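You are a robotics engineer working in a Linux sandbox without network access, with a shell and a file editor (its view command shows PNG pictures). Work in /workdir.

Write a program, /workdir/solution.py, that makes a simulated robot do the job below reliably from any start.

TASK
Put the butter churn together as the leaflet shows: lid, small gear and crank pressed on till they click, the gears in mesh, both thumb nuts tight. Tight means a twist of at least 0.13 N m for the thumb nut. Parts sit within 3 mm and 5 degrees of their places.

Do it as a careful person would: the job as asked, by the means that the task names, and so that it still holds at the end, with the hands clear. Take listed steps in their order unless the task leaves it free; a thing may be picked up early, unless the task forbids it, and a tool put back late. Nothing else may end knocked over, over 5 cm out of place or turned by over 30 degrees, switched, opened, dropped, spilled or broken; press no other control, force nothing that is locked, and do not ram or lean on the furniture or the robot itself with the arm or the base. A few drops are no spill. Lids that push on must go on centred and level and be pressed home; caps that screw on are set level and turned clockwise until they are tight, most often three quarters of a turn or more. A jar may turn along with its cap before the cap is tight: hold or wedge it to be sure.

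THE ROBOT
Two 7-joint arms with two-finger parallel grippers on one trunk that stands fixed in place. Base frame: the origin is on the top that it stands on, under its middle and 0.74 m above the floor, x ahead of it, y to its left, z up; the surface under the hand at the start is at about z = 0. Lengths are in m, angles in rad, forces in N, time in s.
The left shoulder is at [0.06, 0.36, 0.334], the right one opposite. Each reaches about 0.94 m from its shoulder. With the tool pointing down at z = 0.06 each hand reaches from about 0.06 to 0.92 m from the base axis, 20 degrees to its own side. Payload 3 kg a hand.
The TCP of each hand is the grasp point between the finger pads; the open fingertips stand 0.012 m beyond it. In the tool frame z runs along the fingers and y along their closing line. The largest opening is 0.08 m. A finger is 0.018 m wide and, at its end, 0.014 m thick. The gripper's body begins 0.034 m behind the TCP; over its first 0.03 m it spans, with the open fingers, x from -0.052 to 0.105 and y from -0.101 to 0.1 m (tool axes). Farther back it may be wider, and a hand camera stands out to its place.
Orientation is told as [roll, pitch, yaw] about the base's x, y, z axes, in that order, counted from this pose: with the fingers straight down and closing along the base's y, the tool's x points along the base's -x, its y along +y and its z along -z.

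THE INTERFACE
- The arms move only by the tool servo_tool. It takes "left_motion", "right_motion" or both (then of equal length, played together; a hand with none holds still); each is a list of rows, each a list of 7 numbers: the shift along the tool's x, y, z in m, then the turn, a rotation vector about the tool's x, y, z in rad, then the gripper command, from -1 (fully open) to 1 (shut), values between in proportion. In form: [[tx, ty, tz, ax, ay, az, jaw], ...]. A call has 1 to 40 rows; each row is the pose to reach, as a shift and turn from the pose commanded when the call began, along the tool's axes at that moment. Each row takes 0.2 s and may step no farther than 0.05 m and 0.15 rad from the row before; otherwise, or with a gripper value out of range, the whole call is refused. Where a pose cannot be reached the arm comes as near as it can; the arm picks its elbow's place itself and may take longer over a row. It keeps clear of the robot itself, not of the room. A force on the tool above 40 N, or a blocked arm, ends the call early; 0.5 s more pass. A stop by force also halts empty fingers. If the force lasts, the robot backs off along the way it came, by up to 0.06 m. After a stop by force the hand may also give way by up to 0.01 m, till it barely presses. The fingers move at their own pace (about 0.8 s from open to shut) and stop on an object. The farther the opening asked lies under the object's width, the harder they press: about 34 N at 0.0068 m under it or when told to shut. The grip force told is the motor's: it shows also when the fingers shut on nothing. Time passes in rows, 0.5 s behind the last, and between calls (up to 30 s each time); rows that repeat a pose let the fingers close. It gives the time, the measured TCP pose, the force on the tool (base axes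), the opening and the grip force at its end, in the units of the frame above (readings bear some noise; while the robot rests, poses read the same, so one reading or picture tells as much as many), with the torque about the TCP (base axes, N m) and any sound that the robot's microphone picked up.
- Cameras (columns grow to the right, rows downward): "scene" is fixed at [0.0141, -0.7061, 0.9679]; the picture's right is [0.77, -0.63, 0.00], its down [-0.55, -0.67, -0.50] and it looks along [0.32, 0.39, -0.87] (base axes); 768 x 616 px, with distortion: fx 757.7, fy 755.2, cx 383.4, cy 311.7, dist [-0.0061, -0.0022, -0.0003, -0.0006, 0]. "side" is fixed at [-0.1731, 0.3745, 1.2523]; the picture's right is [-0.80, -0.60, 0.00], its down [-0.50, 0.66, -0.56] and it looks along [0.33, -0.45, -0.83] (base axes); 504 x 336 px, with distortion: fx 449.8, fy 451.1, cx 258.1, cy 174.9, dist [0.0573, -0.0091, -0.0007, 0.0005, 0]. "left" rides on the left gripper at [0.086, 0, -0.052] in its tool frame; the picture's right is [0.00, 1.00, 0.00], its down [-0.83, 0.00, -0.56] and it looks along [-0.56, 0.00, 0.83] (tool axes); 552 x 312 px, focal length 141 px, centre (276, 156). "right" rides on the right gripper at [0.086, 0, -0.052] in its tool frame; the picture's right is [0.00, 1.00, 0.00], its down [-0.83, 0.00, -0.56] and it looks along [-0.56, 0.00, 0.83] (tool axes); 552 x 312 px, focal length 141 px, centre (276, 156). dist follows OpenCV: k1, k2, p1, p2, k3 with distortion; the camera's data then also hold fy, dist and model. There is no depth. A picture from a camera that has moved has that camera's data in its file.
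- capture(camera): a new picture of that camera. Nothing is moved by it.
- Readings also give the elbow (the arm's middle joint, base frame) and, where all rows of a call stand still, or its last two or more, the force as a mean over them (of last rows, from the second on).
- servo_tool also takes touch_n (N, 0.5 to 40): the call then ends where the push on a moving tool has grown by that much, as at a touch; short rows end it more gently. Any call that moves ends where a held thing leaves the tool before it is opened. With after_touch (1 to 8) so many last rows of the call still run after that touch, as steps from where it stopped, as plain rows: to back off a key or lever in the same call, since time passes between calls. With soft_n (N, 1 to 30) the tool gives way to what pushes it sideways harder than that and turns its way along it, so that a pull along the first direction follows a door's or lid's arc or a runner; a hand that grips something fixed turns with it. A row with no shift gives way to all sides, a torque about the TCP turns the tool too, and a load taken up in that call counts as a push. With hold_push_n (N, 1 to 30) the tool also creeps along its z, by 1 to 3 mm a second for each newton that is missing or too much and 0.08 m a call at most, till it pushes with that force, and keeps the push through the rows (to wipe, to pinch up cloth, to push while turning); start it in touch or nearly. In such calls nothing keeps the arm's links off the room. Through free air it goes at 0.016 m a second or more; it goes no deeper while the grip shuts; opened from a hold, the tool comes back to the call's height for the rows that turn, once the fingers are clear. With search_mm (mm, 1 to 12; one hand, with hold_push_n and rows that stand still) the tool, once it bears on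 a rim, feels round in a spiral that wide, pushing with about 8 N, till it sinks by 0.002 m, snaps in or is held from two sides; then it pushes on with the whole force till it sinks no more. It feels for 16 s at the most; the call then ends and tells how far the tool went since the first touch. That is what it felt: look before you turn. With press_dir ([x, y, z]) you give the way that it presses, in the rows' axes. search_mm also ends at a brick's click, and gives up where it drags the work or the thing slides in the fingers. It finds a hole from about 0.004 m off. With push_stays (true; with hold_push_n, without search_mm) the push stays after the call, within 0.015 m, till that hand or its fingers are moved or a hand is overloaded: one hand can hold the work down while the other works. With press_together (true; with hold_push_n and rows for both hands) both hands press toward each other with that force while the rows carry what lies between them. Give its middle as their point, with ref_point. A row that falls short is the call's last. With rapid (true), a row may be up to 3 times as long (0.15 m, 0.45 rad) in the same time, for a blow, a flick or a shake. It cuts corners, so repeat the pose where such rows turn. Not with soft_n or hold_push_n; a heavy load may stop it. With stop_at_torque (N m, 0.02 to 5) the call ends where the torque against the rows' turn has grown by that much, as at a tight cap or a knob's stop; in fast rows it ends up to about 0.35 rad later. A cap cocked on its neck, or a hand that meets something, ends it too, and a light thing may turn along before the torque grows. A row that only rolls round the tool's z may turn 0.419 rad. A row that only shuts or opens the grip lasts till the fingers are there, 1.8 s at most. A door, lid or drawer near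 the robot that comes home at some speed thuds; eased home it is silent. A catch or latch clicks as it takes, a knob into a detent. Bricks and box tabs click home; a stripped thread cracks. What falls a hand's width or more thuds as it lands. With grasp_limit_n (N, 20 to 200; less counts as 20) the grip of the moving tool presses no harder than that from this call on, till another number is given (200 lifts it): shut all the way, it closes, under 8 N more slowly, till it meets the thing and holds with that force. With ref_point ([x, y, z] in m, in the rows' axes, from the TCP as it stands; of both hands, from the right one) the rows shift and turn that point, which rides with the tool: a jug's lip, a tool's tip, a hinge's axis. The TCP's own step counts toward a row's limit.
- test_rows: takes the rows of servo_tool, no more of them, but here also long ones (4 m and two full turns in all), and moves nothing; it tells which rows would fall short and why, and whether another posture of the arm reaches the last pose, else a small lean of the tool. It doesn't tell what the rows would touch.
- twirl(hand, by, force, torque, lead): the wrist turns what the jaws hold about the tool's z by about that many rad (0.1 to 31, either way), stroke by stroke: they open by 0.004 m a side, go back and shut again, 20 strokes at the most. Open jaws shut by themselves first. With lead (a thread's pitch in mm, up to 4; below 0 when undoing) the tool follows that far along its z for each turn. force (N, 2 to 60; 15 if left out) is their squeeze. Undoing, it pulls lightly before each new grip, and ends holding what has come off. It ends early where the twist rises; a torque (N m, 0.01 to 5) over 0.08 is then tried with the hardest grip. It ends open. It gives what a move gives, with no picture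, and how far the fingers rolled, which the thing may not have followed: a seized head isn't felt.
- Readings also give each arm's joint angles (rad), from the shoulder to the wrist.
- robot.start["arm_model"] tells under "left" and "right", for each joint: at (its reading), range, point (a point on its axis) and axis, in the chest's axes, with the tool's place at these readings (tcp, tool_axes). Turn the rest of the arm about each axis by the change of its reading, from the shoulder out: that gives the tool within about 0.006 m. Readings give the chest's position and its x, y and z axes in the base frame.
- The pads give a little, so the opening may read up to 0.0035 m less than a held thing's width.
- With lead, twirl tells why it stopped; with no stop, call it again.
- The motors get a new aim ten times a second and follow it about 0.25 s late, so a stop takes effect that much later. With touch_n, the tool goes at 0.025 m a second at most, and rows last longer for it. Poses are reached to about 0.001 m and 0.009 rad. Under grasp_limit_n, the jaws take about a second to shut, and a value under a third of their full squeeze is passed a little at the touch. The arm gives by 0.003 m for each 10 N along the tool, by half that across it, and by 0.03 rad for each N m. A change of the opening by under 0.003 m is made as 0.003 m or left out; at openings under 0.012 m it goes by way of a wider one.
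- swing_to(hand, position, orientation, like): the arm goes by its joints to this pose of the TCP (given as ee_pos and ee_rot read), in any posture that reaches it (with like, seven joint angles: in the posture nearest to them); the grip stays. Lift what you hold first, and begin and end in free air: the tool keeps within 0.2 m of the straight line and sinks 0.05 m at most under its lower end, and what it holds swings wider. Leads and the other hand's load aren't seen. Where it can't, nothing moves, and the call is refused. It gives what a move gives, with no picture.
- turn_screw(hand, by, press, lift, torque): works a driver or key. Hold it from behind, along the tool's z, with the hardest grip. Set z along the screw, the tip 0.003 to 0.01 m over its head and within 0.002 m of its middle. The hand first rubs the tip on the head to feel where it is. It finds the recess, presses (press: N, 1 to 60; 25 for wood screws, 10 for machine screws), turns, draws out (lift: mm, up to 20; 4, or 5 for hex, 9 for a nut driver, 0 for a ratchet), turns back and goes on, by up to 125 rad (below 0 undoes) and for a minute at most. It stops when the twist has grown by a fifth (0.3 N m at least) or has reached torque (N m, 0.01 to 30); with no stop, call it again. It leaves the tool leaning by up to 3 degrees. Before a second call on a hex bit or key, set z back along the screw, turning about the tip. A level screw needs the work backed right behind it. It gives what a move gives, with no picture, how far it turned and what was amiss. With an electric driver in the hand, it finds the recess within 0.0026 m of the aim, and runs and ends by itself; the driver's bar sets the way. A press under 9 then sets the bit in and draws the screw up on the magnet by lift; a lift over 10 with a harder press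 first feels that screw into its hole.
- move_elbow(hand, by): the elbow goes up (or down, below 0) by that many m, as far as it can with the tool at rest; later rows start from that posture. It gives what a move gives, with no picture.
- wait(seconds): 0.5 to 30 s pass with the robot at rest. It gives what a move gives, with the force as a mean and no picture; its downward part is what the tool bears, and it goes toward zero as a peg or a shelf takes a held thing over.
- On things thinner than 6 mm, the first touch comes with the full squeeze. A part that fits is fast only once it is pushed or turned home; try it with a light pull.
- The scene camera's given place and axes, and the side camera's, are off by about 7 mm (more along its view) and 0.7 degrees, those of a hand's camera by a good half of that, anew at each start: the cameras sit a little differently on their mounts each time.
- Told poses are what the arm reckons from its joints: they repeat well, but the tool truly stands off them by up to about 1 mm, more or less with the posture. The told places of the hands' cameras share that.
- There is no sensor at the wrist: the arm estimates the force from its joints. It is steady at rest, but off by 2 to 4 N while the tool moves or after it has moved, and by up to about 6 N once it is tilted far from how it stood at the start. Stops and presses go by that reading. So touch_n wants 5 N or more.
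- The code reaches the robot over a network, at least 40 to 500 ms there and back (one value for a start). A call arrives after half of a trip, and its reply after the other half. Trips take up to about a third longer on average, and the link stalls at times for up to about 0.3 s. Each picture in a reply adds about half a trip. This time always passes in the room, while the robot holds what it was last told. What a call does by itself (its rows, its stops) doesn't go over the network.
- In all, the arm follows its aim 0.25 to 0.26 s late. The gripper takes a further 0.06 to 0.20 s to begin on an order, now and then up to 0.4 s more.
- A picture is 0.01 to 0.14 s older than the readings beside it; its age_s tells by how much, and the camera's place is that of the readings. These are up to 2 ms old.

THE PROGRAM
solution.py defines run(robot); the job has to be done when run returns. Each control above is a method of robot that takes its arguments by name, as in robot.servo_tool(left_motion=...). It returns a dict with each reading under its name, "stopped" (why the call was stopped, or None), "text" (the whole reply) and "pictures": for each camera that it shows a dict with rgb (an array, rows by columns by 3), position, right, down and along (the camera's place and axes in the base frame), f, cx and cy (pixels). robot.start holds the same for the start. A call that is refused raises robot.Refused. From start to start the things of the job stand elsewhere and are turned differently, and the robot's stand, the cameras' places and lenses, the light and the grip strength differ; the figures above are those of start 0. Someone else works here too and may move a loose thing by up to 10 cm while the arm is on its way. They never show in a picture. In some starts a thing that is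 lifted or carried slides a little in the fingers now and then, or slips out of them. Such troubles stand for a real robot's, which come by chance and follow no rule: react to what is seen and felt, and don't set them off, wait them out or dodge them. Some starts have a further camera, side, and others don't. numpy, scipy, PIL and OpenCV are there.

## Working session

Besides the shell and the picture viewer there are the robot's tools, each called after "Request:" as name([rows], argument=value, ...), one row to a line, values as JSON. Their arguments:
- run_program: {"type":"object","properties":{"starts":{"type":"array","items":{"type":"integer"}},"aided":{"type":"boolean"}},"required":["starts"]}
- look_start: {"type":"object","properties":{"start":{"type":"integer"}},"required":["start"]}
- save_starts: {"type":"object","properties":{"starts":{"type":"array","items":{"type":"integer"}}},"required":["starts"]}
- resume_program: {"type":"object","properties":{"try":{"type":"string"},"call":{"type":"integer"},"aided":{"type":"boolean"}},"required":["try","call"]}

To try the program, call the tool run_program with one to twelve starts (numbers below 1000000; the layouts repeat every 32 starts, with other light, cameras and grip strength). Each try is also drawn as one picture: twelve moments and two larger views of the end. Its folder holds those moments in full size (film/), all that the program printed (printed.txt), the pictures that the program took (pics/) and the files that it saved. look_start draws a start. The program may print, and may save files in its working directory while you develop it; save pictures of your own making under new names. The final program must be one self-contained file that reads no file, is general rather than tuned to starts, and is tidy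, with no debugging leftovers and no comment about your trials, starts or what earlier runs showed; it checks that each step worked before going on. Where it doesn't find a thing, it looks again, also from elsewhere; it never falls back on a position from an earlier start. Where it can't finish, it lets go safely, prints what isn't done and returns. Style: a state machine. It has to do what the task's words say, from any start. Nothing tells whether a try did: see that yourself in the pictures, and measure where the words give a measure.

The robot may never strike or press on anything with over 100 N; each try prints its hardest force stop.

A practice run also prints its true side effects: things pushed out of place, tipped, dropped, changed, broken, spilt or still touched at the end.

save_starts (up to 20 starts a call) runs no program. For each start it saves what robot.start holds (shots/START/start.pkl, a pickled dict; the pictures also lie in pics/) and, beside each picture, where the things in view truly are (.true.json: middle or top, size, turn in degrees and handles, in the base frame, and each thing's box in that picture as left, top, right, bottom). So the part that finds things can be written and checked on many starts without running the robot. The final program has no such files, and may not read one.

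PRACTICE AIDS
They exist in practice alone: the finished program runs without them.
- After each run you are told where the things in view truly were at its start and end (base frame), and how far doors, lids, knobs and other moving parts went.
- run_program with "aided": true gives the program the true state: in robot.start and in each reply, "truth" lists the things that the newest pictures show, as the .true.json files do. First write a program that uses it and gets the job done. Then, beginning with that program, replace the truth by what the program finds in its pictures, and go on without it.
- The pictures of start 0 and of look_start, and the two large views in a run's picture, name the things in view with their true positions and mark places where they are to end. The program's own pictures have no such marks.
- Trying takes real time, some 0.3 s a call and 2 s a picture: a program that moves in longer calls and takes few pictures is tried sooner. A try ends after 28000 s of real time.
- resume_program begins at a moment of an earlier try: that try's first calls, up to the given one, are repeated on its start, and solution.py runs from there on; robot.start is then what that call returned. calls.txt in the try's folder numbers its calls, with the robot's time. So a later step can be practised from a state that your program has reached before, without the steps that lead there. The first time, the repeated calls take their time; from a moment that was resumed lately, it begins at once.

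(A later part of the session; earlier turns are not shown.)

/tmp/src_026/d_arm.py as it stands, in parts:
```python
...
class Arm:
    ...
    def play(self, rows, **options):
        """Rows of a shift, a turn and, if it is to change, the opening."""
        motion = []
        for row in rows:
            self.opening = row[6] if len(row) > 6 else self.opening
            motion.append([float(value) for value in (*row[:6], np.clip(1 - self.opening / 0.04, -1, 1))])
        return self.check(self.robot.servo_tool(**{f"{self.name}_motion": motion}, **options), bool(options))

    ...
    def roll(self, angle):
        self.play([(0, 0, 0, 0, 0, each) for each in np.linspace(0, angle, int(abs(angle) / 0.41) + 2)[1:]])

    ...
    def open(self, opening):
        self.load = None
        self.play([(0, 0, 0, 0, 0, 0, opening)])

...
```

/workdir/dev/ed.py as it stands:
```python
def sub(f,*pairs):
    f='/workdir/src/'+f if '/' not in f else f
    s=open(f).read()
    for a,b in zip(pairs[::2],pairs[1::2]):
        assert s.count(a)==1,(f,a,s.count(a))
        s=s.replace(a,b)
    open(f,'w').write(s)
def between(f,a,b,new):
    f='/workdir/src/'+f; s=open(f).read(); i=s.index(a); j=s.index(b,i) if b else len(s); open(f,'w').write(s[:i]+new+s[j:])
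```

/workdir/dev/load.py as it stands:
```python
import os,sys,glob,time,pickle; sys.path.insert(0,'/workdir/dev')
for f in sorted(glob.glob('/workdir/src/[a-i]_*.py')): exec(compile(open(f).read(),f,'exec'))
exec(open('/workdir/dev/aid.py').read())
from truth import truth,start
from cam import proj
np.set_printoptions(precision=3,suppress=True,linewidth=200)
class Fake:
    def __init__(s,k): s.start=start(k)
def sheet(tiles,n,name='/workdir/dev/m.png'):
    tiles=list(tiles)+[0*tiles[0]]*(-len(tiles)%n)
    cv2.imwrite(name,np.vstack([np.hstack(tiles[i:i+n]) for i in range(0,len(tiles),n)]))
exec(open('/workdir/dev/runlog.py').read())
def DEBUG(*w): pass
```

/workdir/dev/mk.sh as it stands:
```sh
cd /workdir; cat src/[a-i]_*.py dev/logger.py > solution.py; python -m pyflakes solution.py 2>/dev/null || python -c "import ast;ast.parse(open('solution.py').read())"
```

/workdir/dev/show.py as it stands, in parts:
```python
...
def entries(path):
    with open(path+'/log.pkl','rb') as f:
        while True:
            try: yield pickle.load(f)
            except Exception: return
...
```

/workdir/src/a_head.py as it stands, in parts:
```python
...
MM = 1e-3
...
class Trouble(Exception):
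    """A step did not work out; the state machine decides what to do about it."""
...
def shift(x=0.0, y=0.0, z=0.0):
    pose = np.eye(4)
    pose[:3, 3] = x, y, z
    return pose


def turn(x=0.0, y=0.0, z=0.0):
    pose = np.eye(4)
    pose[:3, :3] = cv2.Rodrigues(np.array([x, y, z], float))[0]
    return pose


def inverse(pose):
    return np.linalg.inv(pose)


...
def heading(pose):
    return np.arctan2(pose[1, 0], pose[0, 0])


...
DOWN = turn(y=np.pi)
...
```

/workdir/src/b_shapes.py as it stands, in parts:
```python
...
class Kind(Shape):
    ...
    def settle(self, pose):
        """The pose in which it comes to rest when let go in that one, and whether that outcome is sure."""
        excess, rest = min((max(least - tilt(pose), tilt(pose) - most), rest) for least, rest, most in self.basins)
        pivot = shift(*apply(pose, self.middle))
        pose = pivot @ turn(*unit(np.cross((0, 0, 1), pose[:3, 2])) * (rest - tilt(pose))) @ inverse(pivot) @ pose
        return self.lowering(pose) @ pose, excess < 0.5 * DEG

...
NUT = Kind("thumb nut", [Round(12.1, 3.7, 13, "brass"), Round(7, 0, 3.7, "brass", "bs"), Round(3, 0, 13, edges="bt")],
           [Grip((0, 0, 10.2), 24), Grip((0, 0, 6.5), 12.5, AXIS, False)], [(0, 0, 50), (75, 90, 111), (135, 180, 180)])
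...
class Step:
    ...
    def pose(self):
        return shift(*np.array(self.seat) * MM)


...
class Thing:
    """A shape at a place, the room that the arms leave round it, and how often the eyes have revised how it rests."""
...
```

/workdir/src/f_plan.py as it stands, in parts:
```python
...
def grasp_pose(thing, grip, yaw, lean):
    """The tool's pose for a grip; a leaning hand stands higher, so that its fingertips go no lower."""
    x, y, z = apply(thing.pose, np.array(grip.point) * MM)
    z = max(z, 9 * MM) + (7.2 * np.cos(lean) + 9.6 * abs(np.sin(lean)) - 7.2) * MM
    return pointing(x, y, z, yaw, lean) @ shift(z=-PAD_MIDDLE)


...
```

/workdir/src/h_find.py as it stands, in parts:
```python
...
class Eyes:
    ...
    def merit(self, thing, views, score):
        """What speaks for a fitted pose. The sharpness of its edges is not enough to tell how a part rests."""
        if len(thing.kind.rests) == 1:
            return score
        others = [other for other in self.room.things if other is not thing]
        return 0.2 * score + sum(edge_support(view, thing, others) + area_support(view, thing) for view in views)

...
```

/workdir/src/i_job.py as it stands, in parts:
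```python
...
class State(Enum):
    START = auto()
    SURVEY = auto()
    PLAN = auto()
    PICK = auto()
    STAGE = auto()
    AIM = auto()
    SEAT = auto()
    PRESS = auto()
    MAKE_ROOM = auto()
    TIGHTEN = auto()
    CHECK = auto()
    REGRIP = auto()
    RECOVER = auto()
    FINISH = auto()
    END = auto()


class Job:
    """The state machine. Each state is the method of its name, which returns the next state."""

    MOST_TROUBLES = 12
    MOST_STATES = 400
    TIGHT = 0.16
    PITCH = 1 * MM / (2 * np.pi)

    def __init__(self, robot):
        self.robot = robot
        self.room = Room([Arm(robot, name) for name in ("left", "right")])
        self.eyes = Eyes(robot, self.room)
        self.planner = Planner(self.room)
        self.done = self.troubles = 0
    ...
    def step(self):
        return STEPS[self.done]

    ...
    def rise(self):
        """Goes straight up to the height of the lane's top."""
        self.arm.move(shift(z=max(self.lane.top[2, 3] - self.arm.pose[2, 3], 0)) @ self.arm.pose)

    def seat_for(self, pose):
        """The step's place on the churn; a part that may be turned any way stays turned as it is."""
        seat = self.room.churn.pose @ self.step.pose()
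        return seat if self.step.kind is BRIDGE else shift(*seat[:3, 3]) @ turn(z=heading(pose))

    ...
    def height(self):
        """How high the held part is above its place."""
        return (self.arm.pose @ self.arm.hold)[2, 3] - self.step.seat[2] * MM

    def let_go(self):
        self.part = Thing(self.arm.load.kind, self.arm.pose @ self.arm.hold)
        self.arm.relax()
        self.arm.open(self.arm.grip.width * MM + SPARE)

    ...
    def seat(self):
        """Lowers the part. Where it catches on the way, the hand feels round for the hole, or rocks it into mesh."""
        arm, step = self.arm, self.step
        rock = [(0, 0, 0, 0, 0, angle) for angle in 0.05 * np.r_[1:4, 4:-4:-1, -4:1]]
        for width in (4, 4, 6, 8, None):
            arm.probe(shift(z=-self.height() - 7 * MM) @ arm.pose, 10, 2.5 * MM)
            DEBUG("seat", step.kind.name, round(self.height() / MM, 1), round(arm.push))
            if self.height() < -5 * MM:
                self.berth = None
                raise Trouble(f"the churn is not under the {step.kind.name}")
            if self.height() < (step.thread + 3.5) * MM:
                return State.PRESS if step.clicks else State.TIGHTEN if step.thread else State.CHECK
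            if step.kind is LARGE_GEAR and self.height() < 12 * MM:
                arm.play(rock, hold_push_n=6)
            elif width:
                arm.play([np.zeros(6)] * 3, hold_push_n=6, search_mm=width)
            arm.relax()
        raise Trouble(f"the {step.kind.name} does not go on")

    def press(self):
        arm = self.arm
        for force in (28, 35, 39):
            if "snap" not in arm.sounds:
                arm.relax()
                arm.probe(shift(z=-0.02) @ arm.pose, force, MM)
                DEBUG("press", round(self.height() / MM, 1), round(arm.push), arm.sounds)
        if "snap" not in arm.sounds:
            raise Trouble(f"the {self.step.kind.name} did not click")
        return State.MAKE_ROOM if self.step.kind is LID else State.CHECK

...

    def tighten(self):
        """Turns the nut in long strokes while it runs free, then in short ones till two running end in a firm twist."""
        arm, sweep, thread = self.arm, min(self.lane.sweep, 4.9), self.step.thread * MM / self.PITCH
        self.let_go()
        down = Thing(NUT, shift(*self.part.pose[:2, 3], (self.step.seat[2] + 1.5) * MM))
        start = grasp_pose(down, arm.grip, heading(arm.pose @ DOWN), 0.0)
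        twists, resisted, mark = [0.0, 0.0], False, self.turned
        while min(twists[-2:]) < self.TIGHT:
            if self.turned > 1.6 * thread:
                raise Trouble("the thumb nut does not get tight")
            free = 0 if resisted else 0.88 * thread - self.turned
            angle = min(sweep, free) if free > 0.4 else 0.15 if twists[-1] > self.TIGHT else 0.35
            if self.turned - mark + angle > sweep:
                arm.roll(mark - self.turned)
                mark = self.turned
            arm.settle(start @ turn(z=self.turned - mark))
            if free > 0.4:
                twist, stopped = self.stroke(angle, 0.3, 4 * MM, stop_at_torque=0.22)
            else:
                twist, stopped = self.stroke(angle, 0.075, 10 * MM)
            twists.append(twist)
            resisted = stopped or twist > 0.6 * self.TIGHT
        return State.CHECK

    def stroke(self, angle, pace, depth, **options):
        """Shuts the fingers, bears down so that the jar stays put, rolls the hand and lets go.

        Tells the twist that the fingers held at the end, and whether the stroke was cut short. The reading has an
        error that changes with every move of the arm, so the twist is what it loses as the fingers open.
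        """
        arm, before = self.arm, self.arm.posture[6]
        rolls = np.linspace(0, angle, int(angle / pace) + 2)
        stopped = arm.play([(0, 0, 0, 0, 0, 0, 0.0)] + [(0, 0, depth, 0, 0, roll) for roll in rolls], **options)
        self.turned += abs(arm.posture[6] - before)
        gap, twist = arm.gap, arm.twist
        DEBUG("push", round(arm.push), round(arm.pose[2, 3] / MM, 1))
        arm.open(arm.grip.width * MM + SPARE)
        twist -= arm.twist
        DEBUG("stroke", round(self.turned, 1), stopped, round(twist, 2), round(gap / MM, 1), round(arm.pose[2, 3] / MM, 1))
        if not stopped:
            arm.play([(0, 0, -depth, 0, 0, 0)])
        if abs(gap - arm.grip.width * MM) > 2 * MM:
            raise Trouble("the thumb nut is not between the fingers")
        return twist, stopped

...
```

```bash
cd /workdir; export OMP_NUM_THREADS=1; python - <<'E'
exec(open('/workdir/dev/ed.py').read())
between('i_job.py','    def tighten(self):','    def stroke(','''    def tighten(self):
        """Turns the nut in long strokes while it runs free, then in short ones till they keep ending in a firm twist.

        One reading of the twist is too rough to go by, so what the readings exceed a tight twist by is added up.
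        """
        arm, sweep, thread = self.arm, min(self.lane.sweep, 4.9), self.step.thread * MM / self.PITCH
        self.let_go()
        down = Thing(NUT, shift(*self.part.pose[:2, 3], (self.step.seat[2] + 1.5) * MM))
        start = grasp_pose(down, arm.grip, heading(arm.pose @ DOWN), 0.0)
        excess, twist, stopped, mark = 0.0, 0.0, False, self.turned
        while excess < 2 * self.TIGHT:
            if self.turned > 1.6 * thread:
                raise Trouble("the thumb nut does not get tight")
            free = 0 if stopped or excess or twist > 0.75 * self.TIGHT else 0.88 * thread - self.turned
            angle = min(sweep, free) if free > 0.4 else 0.15 if twist > 1.5 * self.TIGHT else 0.35
            if self.turned - mark + angle > sweep:
                arm.roll(mark - self.turned)
                mark = self.turned
            arm.settle(start @ turn(z=self.turned - mark))
            if free > 0.4:
                twist, stopped = self.stroke(angle, 0.3, 4 * MM, stop_at_torque=0.22)
            else:
                twist, stopped = self.stroke(angle, 0.075, 9.5 * MM)
            excess = max(excess + min(twist - self.TIGHT, 1.5 * self.TIGHT), 0)
        return State.CHECK

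''')
sub('i_job.py','TIGHT = 0.16','TIGHT = 0.13',
'''        rolls = np.linspace(0, angle, int(angle / pace) + 2)
        stopped = arm.play([(0, 0, 0, 0, 0, 0, 0.0)] + [(0, 0, depth, 0, 0, roll) for roll in rolls], **options)
''','''        down = [(0, 0, z, 0, 0, 0, 0.0) for z in np.linspace(0, depth, int(depth / 0.003) + 1)]
        rolls = [(0, 0, depth, 0, 0, roll) for roll in np.linspace(0, angle, int(angle / pace) + 2)[1:]]
        stopped = arm.play(down + rolls, **options)
''',
'''            if self.height() < (step.thread + 3.5) * MM:
''','''            if step.thread and not self.turned and self.height() < 2 * MM:
                return State.TURN_OVER
            if self.height() < (step.thread + 3.5) * MM:
''',
'''    def press(self):''','''    def turn_over(self):
        """A nut that slides down its post without meeting the thread is upside down; it goes back to the table."""
        arm = self.arm
        arm.hold = inverse(arm.pose) @ self.seat_for(arm.pose @ arm.hold) @ NUT.rests[-1]
        self.berth = self.last_berth = None
        self.rise()
        return State.STAGE

    def press(self):''','''    PRESS = auto()
''','''    TURN_OVER = auto()
    PRESS = auto()
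''')
E
python - <<'E'
import sys,glob
sys.path.insert(0,'dev')
from show import entries
import numpy as np
from collections import defaultdict
H=[];S=defaultdict(list)
for p in sorted(glob.glob('runs/02[3-7]*')):
    for n,name,kw,r in entries(p):
        if name=='note' and r[1]=='seat' and r[2]=='thumb nut': H.append(r[3])
print(np.sort(H))
E
cat > dev/merit4.py <<'E'
__name__='x'; exec(open('/workdir/dev/merit.py').read())
w=np.array([0.2,1,0,13.5/8*.18,0,-13.5/8,0,0,0])
for o in F: o['X']=np.array([[h['mean'],*h['new']] for h in o['hyps']])
G=defaultdict(list)
for o in F:
    s=o['X']@w; i=np.where(o['y'],s,-9).argmax(); G[(o['kind'],int(round(o['tilt']/30)*30),'n' if o['d']<0.2 else 'f')].append((o['X'][i,0],s[i]))
for k,v in sorted(G.items()): v=np.array(v); print(k,len(v),'mean',np.percentile(v[:,0],[0,10,50]).round(2),'merit',np.percentile(v[:,1],[0,10,50]).round(2))
E
python dev/merit4.py
```

```text
[-3.9 -0.   0.4  0.5  1.2  1.2  1.7  1.7  5.1  5.5  5.6  5.8  6.   6.   6.   6.1  6.1  6.1  6.1  6.1  6.1  6.1  6.2  6.2  6.2  6.2  6.2  6.2  6.2  6.2  6.3  6.3  6.3  6.3  6.4  6.4 12.4 12.5 12.5
 12.7 12.7 12.9 13.5]
('crank', 0, 'f') 4 mean [1.29 1.31 1.37] merit [1.06 1.09 1.17]
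('crank', 0, 'n') 15 mean [0.91 0.94 1.09] merit [0.66 0.83 1.23]
('crank', 90, 'f') 5 mean [0.93 0.99 1.12] merit [0.48 0.68 1.02]
('crank', 90, 'n') 11 mean [0.57 0.61 1.09] merit [-1.5  -1.1   0.93]
('large gear', 0, 'f') 10 mean [1.06 1.07 1.16] merit [0.75 0.96 1.13]
('large gear', 0, 'n') 6 mean [1.03 1.07 1.15] merit [1.35 1.38 1.41]
('paddle', 0, 'f') 5 mean [1.25 1.27 1.39] merit [0.71 0.76 0.87]
('paddle', 0, 'n') 10 mean [0.93 0.97 1.08] merit [0.87 0.9  1.1 ]
('paddle', 90, 'f') 4 mean [1.08 1.09 1.15] merit [0.87 0.88 1.13]
('paddle', 90, 'n') 6 mean [0.75 0.75 0.87] merit [1.08 1.11 1.19]
('sleeve', 0, 'f') 11 mean [1.31 1.52 1.8 ] merit [0.89 0.95 1.42]
('sleeve', 0, 'n') 21 mean [1.21 1.46 1.74] merit [0.72 1.39 2.29]
('sleeve', 90, 'f') 22 mean [1.15 1.21 1.57] merit [0.74 0.81 1.3 ]
('sleeve', 90, 'n') 23 mean [0.96 1.08 1.52] merit [1.   1.17 1.9 ]
('small gear', 0, 'f') 2 mean [1.21 1.25 1.41] merit [1.24 1.29 1.5 ]
('small gear', 0, 'n') 11 mean [0.98 1.25 1.37] merit [1.13 1.18 1.34]
('small gear', 90, 'f') 18 mean [0.86 0.93 1.14] merit [0.63 0.66 0.79]
('small gear', 90, 'n') 19 mean [0.88 1.   1.13] merit [1.12 1.2  1.29]
('small gear', 120, 'f') 12 mean [0.77 0.88 1.01] merit [0.52 0.54 0.77]
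('small gear', 120, 'n') 24 mean [0.85 0.94 1.03] merit [0.93 1.06 1.21]
('small gear', 180, 'f') 6 mean [1.13 1.16 1.28] merit [0.88 0.94 1.05]
('small gear', 180, 'n') 8 mean [1.05 1.1  1.18] merit [1.21 1.23 1.63]
('thumb nut', 0, 'f') 3 mean [1.55 1.64 2.  ] merit [2.1  2.21 2.63]
('thumb nut', 0, 'n') 20 mean [1.44 1.52 1.7 ] merit [2.07 2.18 2.62]
('thumb nut', 90, 'f') 6 mean [1.18 1.24 1.31] merit [0.96 1.   1.14]
('thumb nut', 90, 'n') 8 mean [1.06 1.09 1.34] merit [1.67 1.71 1.98]
('thumb nut', 180, 'f') 2 mean [1.3  1.31 1.34] merit [1.75 1.76 1.79]
('thumb nut', 180, 'n') 2 mean [1.33 1.35 1.41] merit [2.31 2.34 2.46]
```

```bash
cd /workdir; export OMP_NUM_THREADS=1; python - <<'E'
import sys,glob
sys.path.insert(0,'dev')
from show import entries
for p in sorted(glob.glob('runs/02[3-7]*')):
    prev=[]
    for n,name,kw,r in entries(p):
        if name=='note' and r[1]=='state': prev.append(r[2])
        if name=='note' and r[1]=='seat' and r[2]=='thumb nut' and r[3]<4: print(p,n,r[3],prev[-4:])
E
bash dev/mk.sh; timeout 500 python -u dev/sim.py 5 2>&1 | tail -5
```

```text
runs/024_start105 397 1.7 ['CHECK', 'RECOVER', 'REGRIP', 'SEAT']
runs/024_start105 473 1.7 ['TIGHTEN', 'RECOVER', 'REGRIP', 'SEAT']
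runs/024_start108 656 1.2 ['CHECK', 'RECOVER', 'REGRIP', 'SEAT']
runs/024_start108 705 1.2 ['CHECK', 'RECOVER', 'REGRIP', 'SEAT']
runs/024_start90 490 0.4 ['TIGHTEN', 'RECOVER', 'REGRIP', 'SEAT']
runs/026_start107 524 0.5 ['TIGHTEN', 'RECOVER', 'REGRIP', 'SEAT']
runs/026_start117 507 -3.9 ['PLAN', 'PICK', 'AIM', 'SEAT']
runs/026_start117 683 -0.0 ['TIGHTEN', 'RECOVER', 'REGRIP', 'SEAT']
5: The butter churn is put together.
   calls 538 sim 771 cpu 147
```

Request:
run_program(starts=[111,117,161,169,186,174], aided=true)

```text
start 111: the program ran to its end; ended at 937 s after 556 calls; force stops 0; side effects: none; picture: runs/028_start111/film.png
truly, at the start (base frame, m): butter churn jar middle [0.183, 0.018, 0.063], turned -21.0 degrees; maple paddle middle [0.466, 0.157, 0.074], turned -75.0 degrees; large gear middle [0.342, 0.076, 0.029], turned 83.0 degrees; gear bridge middle [0.358, -0.309, 0.005], turned -106.0 degrees; black sleeve middle [0.474, -0.174, 0.016], turned -113.0 degrees; black sleeve middle [0.506, -0.041, 0.016], turned -118.0 degrees; butter churn lid middle [0.34, -0.125, 0.034], turned 92.0 degrees; small gear middle [0.228, 0.215, 0.008], turned 100.0 degrees; thumb nut middle [0.227, -0.352, 0.007], turned -61.0 degrees; thumb nut middle [0.384, -0.453, 0.007], turned -64.0 degrees; butter churn crank middle [0.267, -0.467, 0.012], turned -104.0 degrees; butter churn leaflet middle [0.642, -0.149, 0.133], turned -90.0 degrees
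truly, at the end (base frame, m): butter churn jar middle [0.196, 0.016, 0.063], turned -42.0 degrees; maple paddle middle [0.196, 0.016, 0.082], turned -109.0 degrees; large gear middle [0.23, 0.006, 0.171], turned 53.0 degrees; gear bridge middle [0.215, 0.011, 0.167], turned -106.0 degrees; black sleeve middle [0.207, 0.057, 0.146], turned -40.0 degrees; black sleeve middle [0.184, -0.024, 0.146], turned 163.0 degrees; butter churn lid middle [0.196, 0.016, 0.151], turned -106.0 degrees; small gear middle [0.196, 0.016, 0.151], turned 44.0 degrees; thumb nut middle [0.207, 0.056, 0.178], turned 125.0 degrees; thumb nut middle [0.184, -0.025, 0.178], turned -178.0 degrees; butter churn crank middle [0.216, -0.019, 0.209], turned -121.0 degrees
The butter churn is put together.
[calls 556 sim 937 real 2191 cpu 117]

start 117: the program ran to its end; ended at 1469 s after 677 calls; force stops 0; side effects: none; picture: runs/028_start117/film.png
truly, at the start (base frame, m): butter churn jar middle [0.249, -0.204, 0.063], turned 41.0 degrees; maple paddle middle [0.208, 0.084, 0.074], turned 35.0 degrees; large gear middle [0.104, 0.164, 0.029], turned -51.0 degrees; gear bridge middle [0.4, -0.28, 0.005], turned -65.0 degrees; black sleeve middle [0.107, -0.163, 0.016], turned 66.0 degrees; black sleeve middle [0.088, -0.025, 0.016], turned 156.0 degrees; butter churn lid middle [0.341, -0.074, 0.034], turned 137.0 degrees; small gear middle [0.173, -0.02, 0.008], turned -148.0 degrees; thumb nut middle [0.295, -0.327, 0.007], turned -143.0 degrees; thumb nut middle [0.523, -0.32, 0.007], turned 37.0 degrees; butter churn crank middle [0.381, -0.432, 0.012], turned -93.0 degrees; butter churn leaflet middle [0.549, 0.067, 0.133], turned -42.0 degrees
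truly, at the end (base frame, m): butter churn jar middle [0.273, -0.231, 0.063], turned 30.0 degrees; maple paddle middle [0.273, -0.231, 0.082], turned -83.0 degrees; large gear middle [0.305, -0.214, 0.171], turned -70.0 degrees; gear bridge middle [0.291, -0.221, 0.167], turned -61.0 degrees; black sleeve middle [0.293, -0.269, 0.146], turned 102.0 degrees; black sleeve middle [0.253, -0.195, 0.146], turned 89.0 degrees; butter churn lid middle [0.273, -0.231, 0.151], turned -61.0 degrees; small gear middle [0.273, -0.231, 0.151], turned -145.0 degrees; thumb nut middle [0.42, -0.141, 0.007], turned -151.0 degrees; thumb nut middle [0.294, -0.268, 0.178], turned -38.0 degrees; butter churn crank middle [0.381, -0.432, 0.012], turned -93.0 degrees
pick: the sleeve is not to be seen where it was
pick: the sleeve is not to be seen where it was
tighten: the thumb nut is not between the fingers
regrip: the thumb nut does not show in its place
stage: the thumb nut does not show in the fingers as it should
Not done: thumb nut, thumb nut, crank
[calls 677 sim 1469 real 2886 cpu 371]

start 161: the program ran to its end; ended at 1372 s after 852 calls; force stops 0; side effects: none; picture: runs/028_start161/film.png
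truly, at the start (base frame, m): butter churn jar middle [0.179, -0.23, 0.063], turned 160.0 degrees; maple paddle middle [0.19, 0.132, 0.074], turned -134.0 degrees; large gear middle [0.216, 0.001, 0.029], turned 47.0 degrees; gear bridge middle [0.375, -0.295, 0.005], turned -34.0 degrees; black sleeve middle [0.043, 0.106, 0.016], turned -65.0 degrees; black sleeve middle [-0.051, 0.097, 0.016], turned 121.0 degrees; butter churn lid middle [0.473, -0.127, 0.034], turned -38.0 degrees; small gear middle [0.286, -0.094, 0.008], turned -163.0 degrees; thumb nut middle [0.542, -0.406, 0.007], turned 75.0 degrees; thumb nut middle [0.225, -0.405, 0.007], turned -78.0 degrees; butter churn crank middle [0.539, -0.267, 0.012], turned 158.0 degrees; butter churn leaflet middle [0.518, 0.101, 0.133], turned -47.0 degrees
truly, at the end (base frame, m): butter churn jar middle [0.197, -0.218, 0.063], turned 149.0 degrees; maple paddle middle [0.196, -0.219, 0.082], turned 91.0 degrees; large gear middle [0.23, -0.205, 0.171], turned -2.0 degrees; gear bridge middle [0.216, -0.21, 0.167], turned -70.0 degrees; black sleeve middle [0.211, -0.258, 0.146], turned 180.0 degrees; black sleeve middle [0.181, -0.178, 0.146], turned -11.0 degrees; butter churn lid middle [0.197, -0.218, 0.151], turned -70.0 degrees; small gear middle [0.196, -0.219, 0.151], turned 116.0 degrees; thumb nut middle [0.211, -0.257, 0.178], turned -97.0 degrees; thumb nut middle [0.182, -0.179, 0.178], turned -94.0 degrees; butter churn crank middle [0.202, -0.208, 0.209], turned -174.0 degrees
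The butter churn is put together.
[calls 852 sim 1372 real 3156 cpu 148]

start 169: the program ran to its end; ended at 964 s after 390 calls; force stops 0; side effects: none; picture: runs/028_start169/film.png
truly, at the start (base frame, m): butter churn jar middle [0.426, -0.183, 0.063], turned 172.0 degrees; maple paddle middle [0.494, -0.01, 0.074], turned -91.0 degrees; large gear middle [0.318, 0.014, 0.029], turned -174.0 degrees; gear bridge middle [0.321, -0.36, 0.005], turned -90.0 degrees; black sleeve middle [0.356, -0.052, 0.016], turned 45.0 degrees; black sleeve middle [0.282, -0.116, 0.016], turned 131.0 degrees; butter churn lid middle [0.339, -0.601, 0.034], turned 4.0 degrees; small gear middle [0.288, -0.247, 0.008], turned -101.0 degrees; thumb nut middle [0.525, -0.608, 0.007], turned -50.0 degrees; thumb nut middle [0.181, -0.366, 0.007], turned -128.0 degrees; butter churn crank middle [0.395, -0.389, 0.012], turned -89.0 degrees; butter churn leaflet middle [0.663, -0.216, 0.133], turned -89.0 degrees
truly, at the end (base frame, m): butter churn jar middle [0.418, -0.2, 0.063], turned 162.0 degrees; maple paddle middle [0.418, -0.2, 0.082], turned -92.0 degrees; large gear middle [0.318, 0.014, 0.029], turned -174.0 degrees; gear bridge middle [0.321, -0.36, 0.005], turned -90.0 degrees; black sleeve middle [0.356, -0.052, 0.016], turned 45.0 degrees; black sleeve middle [0.282, -0.116, 0.016], turned 131.0 degrees; butter churn lid middle [0.418, -0.2, 0.152], turned 120.0 degrees; small gear middle [0.288, -0.247, 0.008], turned -101.0 degrees; thumb nut middle [0.525, -0.608, 0.007], turned -50.0 degrees; thumb nut middle [0.181, -0.366, 0.007], turned -128.0 degrees; butter churn crank middle [0.395, -0.389, 0.012], turned -89.0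 degrees
seat: the lid does not go on
regrip: the lid does not show in its place
plan: no arm can take the lid
plan: no arm can take the lid
plan: no arm can take the lid
plan: no arm can take the lid
plan: no arm can take the lid
plan: no arm can take the lid
Not done: lid, small gear, large gear, sleeve, sleeve, bridge, thumb nut, thumb nut, crank
[calls 390 sim 964 real 1796 cpu 401]

start 186: the program ran to its end; ended at 1543 s after 839 calls; force stops 0; side effects: none; picture: runs/028_start186/film.png
truly, at the start (base frame, m): butter churn jar middle [0.161, -0.215, 0.063], turned 157.0 degrees; maple paddle middle [0.442, -0.173, 0.074], turned 56.0 degrees; large gear middle [0.096, 0.036, 0.029], turned 20.0 degrees; gear bridge middle [0.448, -0.34, 0.005], turned -52.0 degrees; black sleeve middle [0.064, -0.109, 0.016], turned 43.0 degrees; black sleeve middle [0.235, 0.102, 0.016], turned 151.0 degrees; butter churn lid middle [0.641, -0.516, 0.034], turned 130.0 degrees; small gear middle [0.282, 0.001, 0.008], turned 1.0 degrees; thumb nut middle [0.294, -0.319, 0.007], turned 179.0 degrees; thumb nut middle [0.537, -0.293, 0.007], turned -83.0 degrees; butter churn crank middle [0.747, -0.357, 0.012], turned -164.0 degrees; butter churn leaflet middle [0.651, -0.037, 0.133], turned -44.0 degrees
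truly, at the end (base frame, m): butter churn jar middle [0.164, -0.221, 0.063], turned 152.0 degrees; maple paddle middle [0.164, -0.222, 0.082], turned 57.0 degrees; large gear middle [0.141, -0.25, 0.171], turned -12.0 degrees; gear bridge middle [0.151, -0.238, 0.166], turned 139.0 degrees; black sleeve middle [0.197, -0.249, 0.146], turned -35.0 degrees; black sleeve middle [0.133, -0.195, 0.146], turned 42.0 degrees; butter churn lid middle [0.164, -0.222, 0.151], turned 139.0 degrees; small gear middle [0.164, -0.222, 0.151], turned -112.0 degrees; thumb nut middle [0.196, -0.249, 0.178], turned -116.0 degrees; thumb nut middle [0.132, -0.195, 0.178], turned -118.0 degrees; butter churn crank middle [0.117, -0.267, 0.208], turned -145.0 degrees
The butter churn is put together.
[calls 839 sim 1542 real 3327 cpu 179]

start 174: the program ran to its end; ended at 1211 s after 707 calls; force stops 0; side effects: none; picture: runs/028_start174/film.png
truly, at the start (base frame, m): butter churn jar middle [0.457, -0.272, 0.063], turned -111.0 degrees; maple paddle middle [0.592, 0.097, 0.074], turned -29.0 degrees; large gear middle [0.286, 0.022, 0.029], turned 109.0 degrees; gear bridge middle [0.197, -0.302, 0.005], turned -57.0 degrees; black sleeve middle [0.327, -0.303, 0.016], turned -57.0 degrees; black sleeve middle [0.378, -0.102, 0.016], turned 33.0 degrees; butter churn lid middle [0.471, -0.437, 0.034], turned -83.0 degrees; small gear middle [0.226, -0.416, 0.008], turned 44.0 degrees; thumb nut middle [0.471, -0.566, 0.007], turned -32.0 degrees; thumb nut middle [0.268, -0.569, 0.007], turned -109.0 degrees; butter churn crank middle [0.242, -0.198, 0.012], turned -179.0 degrees; butter churn leaflet middle [0.695, -0.255, 0.133], turned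 -90.0 degrees
truly, at the end (base frame, m): butter churn jar middle [0.468, -0.27, 0.063], turned -132.0 degrees; maple paddle middle [0.468, -0.271, 0.082], turned -23.0 degrees; large gear middle [0.504, -0.276, 0.171], turned 29.0 degrees; gear bridge middle [0.489, -0.273, 0.167], turned -99.0 degrees; black sleeve middle [0.475, -0.229, 0.146], turned -96.0 degrees; black sleeve middle [0.462, -0.311, 0.146], turned -27.0 degrees; butter churn lid middle [0.468, -0.27, 0.151], turned -99.0 degrees; small gear middle [0.468, -0.271, 0.151], turned 174.0 degrees; thumb nut middle [0.462, -0.312, 0.178], turned 75.0 degrees; thumb nut middle [0.474, -0.229, 0.178], turned 119.0 degrees; butter churn crank middle [0.478, -0.287, 0.209], turned -157.0 degrees
pick: the large gear is no longer held as it was taken
pick: the large gear is no longer held as it was taken
check: the sleeve sits too high
The butter churn is put together.
[calls 707 sim 1211 real 2559 cpu 177]
```

```bash
cd /workdir; export OMP_NUM_THREADS=1; python dev/show.py runs/028_start169 "locate,hold,aim,take,seat,press,height,gone,blocked" 0 400 | cut -c1-1500; echo; python dev/show.py runs/028_start117 "locate,hold,aim,take,seat,press,height,gone,blocked,stroke" 150 700 | cut -c1-2200
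```

```text
 <START c0 t0>
 <SURVEY c0 t0>
 <PLAN0 c24 t41> <PICK c24 t41> locate paddle [(0.91, 1.34)] [491.9 -11.4   0. ] 0; locate paddle [(1.03, 1.14), (-0.1, 0.45)] [492.7 -10.6   0. ] 0; take 7.9 [  0.1   0.7 137.3]; <AIM c37 t90> hold 1.03 1.11 [-0.7 -1.4  0. ] [-0.7 -1.5  3.2] [ 0. -1.  1.]; locate churn [(1.06, 0.94)] [ 425.  -180.8    0. ] 0; hold 1.0 1.06 [ 0.9 -0.   0. ] [ 0.3 -0.   3.5] [ 0. -1. -0.]; locate churn [(1.14, 1.02)] [ 425.1 -183.8    0. ] 0; aim [ 1.2 -3.1 -0.1]; hold 1.08 1.14 [-0.4  0.1  0. ] [-0.2  0.   2.9] [ 0. -1.  0.]; locate churn [(1.26, 1.14)] [ 425.2 -183.7    0. ] 0; aim [-0.7 -0.2  0.1]; <SEAT c45 t100> seat paddle -0.2 0; <CHECK c46 t108> height 0.9 [-0.2  0.3 -0.5];
 <PLAN1 c50 t112> <PICK c50 t112> locate lid [(1.75, 1.63)] [ 337.5 -600.7    0. ] 0; locate lid [(1.74, 1.62)] [ 337.3 -600.4    0. ] 0; take 22.8 [ 0.5  0.  27. ]; <AIM c64 t134> hold 0.74 1.34 [-1.2 -0.5  0. ] [-1.6 -0.3  4.7] [ 0. -1. -2.]; locate churn [(1.38, 1.26)] [ 426.9 -182.7    0. ] 0; hold 1.39 1.41 [ 0.3 -0.2  0. ] [ 0.3 -0.2 -0. ] [ 0.  0. -1.]; locate churn [(1.43, 1.31)] [ 426.8 -183.3    0. ] 0; aim [-0.  -0.4  0.3]; <SEAT c70 t142> seat lid 4.5 0; seat lid 4.5 1; seat lid 4.4 -2; seat lid 4.1 -2; seat lid 3.8 -1;
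 <RECOVER c83 t224> <REGRIP c85 t226> height 0.7 [-0.1 -0.  -4.1];
 <RECOVER c90 t230>
 <SURVEY c92 t232>
 <PLAN1 c137 t311>
 <RECOVER c137 t311>
 <SURVEY c137 t311>
 <PLAN1 c186 t431>
 <RECOVER c186 t431>
 <SURVEY c186 t431>
 <PLAN1 c238 t563>
 <RECOVER c238 t563>
 <SURVEY c238 t563>
 <PLAN1 c285 t682>
 <RECOVER c285 t682>
 <SURVEY c285 t682>
 <PLAN1 c334 t800>
 <RECOVER c334 t800>
 <SURVEY c334 t800>
 <PLAN1 c388 t929>
 <RECOVER c388 t929> <FINISH c388 t929>

 locate large gear [(1.26, 1.37), (0.44, 0.86)] [281.8  -3.7   0. ] 0; locate large gear [(1.55, 1.11), (0.48, 0.83)] [282.   -3.8   0. ] 0; take 17.4 [ 0.3  0.  43.8]; <AIM c161 t323> hold 1.08 1.08 [ 0.6 -0.6  0. ] [ 1.3 -0.6 -0.6] [ 0. -1.  0.]; locate churn [(1.8, 1.68), (1.62, 1.68)] [ 248.  -203.9    0. ] 0; hold 1.06 1.07 [-0.2  0.   0. ] [ 0.5  0.  -0.5] [ 0. -1.  0.]; locate churn [(1.64, 1.52), (1.48, 1.53)] [ 248.2 -203.7    0. ] 0; aim [0.7 0.7 0.5]; <SEAT c168 t333> seat large gear 8.9 2; seat large gear 0.2 2; <CHECK c172 t342> height 1.15 [-0.1  0.3 -0.2];
 <PLAN4 c176 t346> <PICK c176 t346> locate sleeve [(1.02, 1.72), (-0.08, 0.96)] [ 106.9 -162.7    0. ] 0; locate sleeve [(2.36, 2.0), (0.73, 1.08)] [ 107.  -162.3    0. ] 0; take 14.8 [-0.4  0.1 34.1]; <AIM c186 t361> hold 1.65 1.66 [ 1.1 -0.9  0. ] [ 1.4 -0.9 -0.2] [ 0. -0.  0.]; locate churn [(1.58, 1.46)] [ 247.8 -203.7    0. ] 0; hold 1.57 1.58 [ 0.4 -0.1  0. ] [ 0.1 -0.1  0.3] [ 0. -0.  0.]; locate churn [(1.59, 1.47)] [ 248.2 -203.5    0. ] 0; aim [-0.  -0.3  0.5]; <SEAT c192 t368> seat sleeve 0.1 3; <CHECK c193 t375> height 1.76 [ 0.1 -0.3  0.7];
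 <PLAN5 c197 t379> <PICK c197 t379> locate sleeve [(0.48, 0.99), (0.32, 0.8)] [ 87.2 -26.    0. ] 0; locate sleeve [(-0.66, 0.24), (0.92, 0.77)] [39.1 41.2  7.7] 90;
 <PLAN5 c204 t390> <PICK c204 t390> locate sleeve [(-0.19, 0.28), (0.3, 1.13)] [-108.6   22.2    0. ] 0;
 <PLAN5 c211 t405> <PICK c211 t405> blocked no clear way for the right arm;
 <PLAN5 c212 t408> <PICK c212 t408> blocked no clear way for the left arm;
 <PLAN5 c216 t431> <PICK c216 t431> blocked no clear way for the left arm;
 <PLAN5 c217 t440> <PICK c217 t440> blocked no clear way for the left arm;
 <PLAN5 c218 t450> <PICK c218 t450> blocked no clear way for the left arm;
 <PLAN5 c219 t457> <PICK c219 t457> blocked no clear way for the right arm;
 <PLAN5 c220 t467> <PICK c220 t467> blocked no clear way for the left arm;
 <PLAN5 c221 t486> <PICK c221 t486> blocked no clear way for the left arm;
 <PLAN5 c222 t494> <PICK c222 t494> blocked no clear way for the left arm;
 <PLAN5 c223 t502> <PICK c223 t502> blocked no clear way for the left arm;
 <PLAN5 c224 t511> <PICK c224 t511> blocked no clear way for the left arm;
 <PLAN5 c225 t518> <PICK c225 t518> blocked no clear way for the left arm;
 <PLAN5 c226 t527> <PICK c226 t527> blocked no clear way for the left arm;
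 <PLAN5 c227 t533> <PICK c227 t533> blocked no clear way for the left arm;
 <PLAN5 c228 t539> <PICK c228 t539> blocked no clear way for the right arm;
 <PLAN5 c229 t544> <PICK c229 t544> blocked no clear way for the left arm;
 <PLAN5 c230 t556> <PICK c230 t556> locate sleeve [(0.46, 0.65), (-0.11, 0.0)] [-100.6   16.1    0. ] 0;
 <PLAN5 c238 t581> <PICK c238 t581> locate sleeve [(-0.7, 0.47), (-0.13, 0.46)] [-34.7 -39.4   0. ] 0;
 <RECOVER c244 t590>
 <SURVEY c246 t593>
 <PLAN5 c302 t692> <PICK c302 t692> locate sleeve [(0.45, 1.06), (0.33, 0.78)] [ 86.4 -24.7   0. ] 0; locate sleeve [(-0.93, 0.25), (0.36, 0.59)] [96.6 44.3  7.7] 90;
 <RECOVER c309 t716>
 <SURVEY c311 t720>
 <PLAN5 c356 t800> <PICK c356 t800> locate sleeve [(0.52, 1.2), (0.26, 0.71)] [ 87.3 -25.4   0. ] 0; locate sleeve [(0.97, 1.34), (0.54, 0.55)] [ 86.7 -25.    0. ] 0; take 14.8 [-16.2  -0.1  33.6]; <STAGE c366 t830> hold 1.42 1.43 [-1.3 -0.   0. ] [-0.5  0.1 -0.6] [ 0. -0.  0.]; hold 1.43 1.46 [-1.3 -0.8  0. ] [ 0.5 -0.6 -1.3] [ 0. -0.  0.];
 <PLAN5 c374 t844> <PICK c374 t844> locate sleeve [(1.07, 1.7), (0.0, 0.95)] [165.8 -58.    0. ] 0; locate sleeve [(1.74, 1.75), (0.58, 1.11)] [165.4 -57.5   0. ] 0; take 15.1 [-0.1 -0.1 33.2]; <AIM c384 t858> hold 1.61 1.61 [-0.2 -0.1  0. ] [-0.1 -0.1 -0.1] [ 0. -1.  0.]; locate churn [(1.37, 1.25), (1.19, 1.27)] [ 248.3 -203.7    0. ] 0; hold 1.57 1.57 [ 0.3 -0.1  0. ] [ 0.9 -0.1 -0.5] [ 0. -1.  0.]; locate churn [(1.29, 1.17), (1.17, 1.19)] [ 247.9 -203.6    0. ] 0; aim [ 0.4  0.6 -0.7]; <SEAT c390 t867> seat sleeve 0.1 1; <CHECK c391 t873> height 1.65 [-0.1 -0.  -0.3];
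 <PLAN6 c395 t877> <PICK c395 t877> locate bridge [(1.53, 1.41)] [ 381.4 -288.1    0. ] 0; locate bridge [(1.71, 1.59)] [ 381.7 -288.     0. ] 0; take 31.5 [24.5  0.2 18.8]; <STAGE c405 t892> hold 1.63 1.82 [0.1 0.1 0. ] [-0.1 -0.   0.4] [ 0. -2. -1.]; hold 1.45 1.69 [ 1.4 -0.4  0. ] [ 0.6 -0.3  0.9] [ 0. -1. -0.];
 <PLAN6 c413 t907> <PICK c413 t907> locate bridge [(1.64, 1.52)] [165.7 -28.4   0. ] 0; locate bridge [(1.74, 1.62)] [165.4 -28.3   0. ] 0; take 62.4 [  0.4 -20.5  13.5]; <AIM c423 t924> hold 1.58 1.66 [ 1.2 -0.2  0. ] [ 0.5 -0.4  0.7] [ 0. -0. -0.]; locate churn [(1.39, 1.27)] [ 248.1 -203.6    0. ] 0; hold 1.63 1.66 [-0.3  0.1  0. ] [-0.6  0.   0.4] [ 0. -0.  0.]; locate churn [(1.36, 1.24), (1.2, 1.24)] [ 248.2 -204.1    0. ] 0; aim [ 0.2 -0.1 -0. ]; <SEAT c429 t933> seat bridge 0.2 2; <CHECK c430 t938> height 1.46 [ 0.5 -0.  -0.4];
 <PLAN7 c434 t941> <PICK c434 t941> locate thumb nut [(1.39, 1.52), (1.25, 1.29)] [ 524.7 -319.3    0. ] 0; locate thumb nut [(2.63, 1.57), (2.17, 1.17)] [ 525.  -319.3    0. ] 0; take 23.7 [-0.3  0.  14.6]; <STAGE c446 t965> hold 1.45 1.5 [-0.5 -0.7  0. ] [-2.  -0.7  0.8] [ 0. -3.  0.]; hold 1.46 1.49 [-0.5  0.6  0. ] [-2.2  0.6  1. ] [ 0. -2.  0.];
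 <PLAN7 c454 t978> <PICK c454 t978> locate thumb nut [(1.67, 1.78), (1.46, 1.45)] [ 419.8 -140.3    0. ] 0; locate thumb nut [(3.22, 1.81), (2.55, 1.28)] [ 419.7 -140.3    0. ] 0; take 23.7 [ 0.4 -0.  16. ]; <AIM c466 t1002> hold 1.68 1.69 [-0.8 -0.4  0. ] [-1.8 -0.4  0.7] [ 0. -1.  0.]; locate churn [(1.58, 1.46), (1.46, 1.47)] [ 248.7 -204.6    0. ] 0; hold 1.68 1.71 [1.4 0.4 0. ] [-0.3  0.3  1.3] [ 0. -1.  0.]; locate churn [(1.56, 1.44), (1.09, 1.43)] [ 248.7 -204.4    0. ] 0; aim [ 1.  -0.8  0.1]; <SEAT c473 t1015> seat thumb nut 6.0 2; <TIGHTEN c474 t1017> stroke 3.9 False 0.04 23.7 186.9; stroke 7.8 False 0.01 23.9 186.3; stroke 11.7 False -0.03 23.9 186.0; stroke 15.6 False -0.01 23.9 186.1; stroke 19.6 False 0.04 23.7 187.0; stroke 23.5 False -0.04 23.7 186.5; stroke 27.4 False -0.02 23.7 186.4; stroke 30.5 True 0.02 23.7 186.6; stroke 30.9 False 0.02 24.2 186.9; stroke 33.0 False 0.15 23.7 187.5; stroke 33.3 False 0.05 24.2 186.7; stroke 33.7 False -0.02 24.2 186.4; stroke 34.0 False 0.0 24.2 186.4; stroke 34.3 False -0.04 24.2 186.6; stroke 34.6 False -0.03 24.2 186.7; stroke 34.9 False 0.02 24.2 186.7; stroke 35.2 False 0.05 23.4 186.9; stroke 35.6 False 0.24 0.0 183.8;
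 <RECOVER c558 t1187> <REGRIP c560 t1189> height 0.84 [ 0.5  0.  17.1];
 <RECOVER c566 t1196>
 <SURVEY c568 t1198>
 <PLAN7 c613 t1281> <PICK c613 t1281> locate thumb nut [(1.22, 1.58), (1.17, 1.4)] [ 296.9 -328.6    0. ] 0; locate thumb nut [(2.1, 1.31), (1.72, 1.0)] [ 296.8 -328.     0. ] 0; take 23.7 [-8.8 -0.  16.8]; <STAGE c626 t1330> hold 1.28 1.41 [ 0.6 -0.2  0. ] [-1.  -0.2  2.1] [ 0. -7.  0.]; hold 1.24 1.37 [ 0.  -0.3  0. ] [-1.6 -0.1  2. ] [ 0. -7.  0.];
 <PLAN7 c634 t1343> <PICK c634 t1343> locate thumb nut [(1.64, 1.76), (1.49, 1.47)] [ 420.3 -140.3    0. ] 0; locate thumb nut [(3.21, 1.85), (3.1, 1.85)] [ 419.9 -140.9    0. ] 0; take 23.9 [ 0.1 -0.1 14.7]; <AIM c648 t1367> hold 1.56 1.58 [-0.  -0.3  0. ] [-1.2 -0.3  0.8] [ 0. -1.  0.]; locate churn [(1.44, 1.32), (1.31, 1.33)] [ 263.1 -220.4    0. ] 0; hold 1.56 1.59 [0.1 0.2 0. ] [-1.2  0.1  0.9] [ 0. -1.  0.]; locate churn [(1.42, 1.3), (1.25, 1.3)] [ 263.3 -220.6    0. ] 0; aim [ 0.5 -0.6  0.5]; <SEAT c654 t1377> seat thumb nut 13.5 4; seat thumb nut 13.0 2; seat thumb nut 12.4 2; seat thumb nut 10.9 1; seat thumb nut -1.3 2; <TURN_OVER c666 t1451> <STAGE c667 t1452> hold 0.39 0.58 [1.8 0.3 0. ] [0.9 1.5 3.1] [ 0. -3. -3.];
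 <RECOVER c668 t1452> <FINISH c676 t1466>
```

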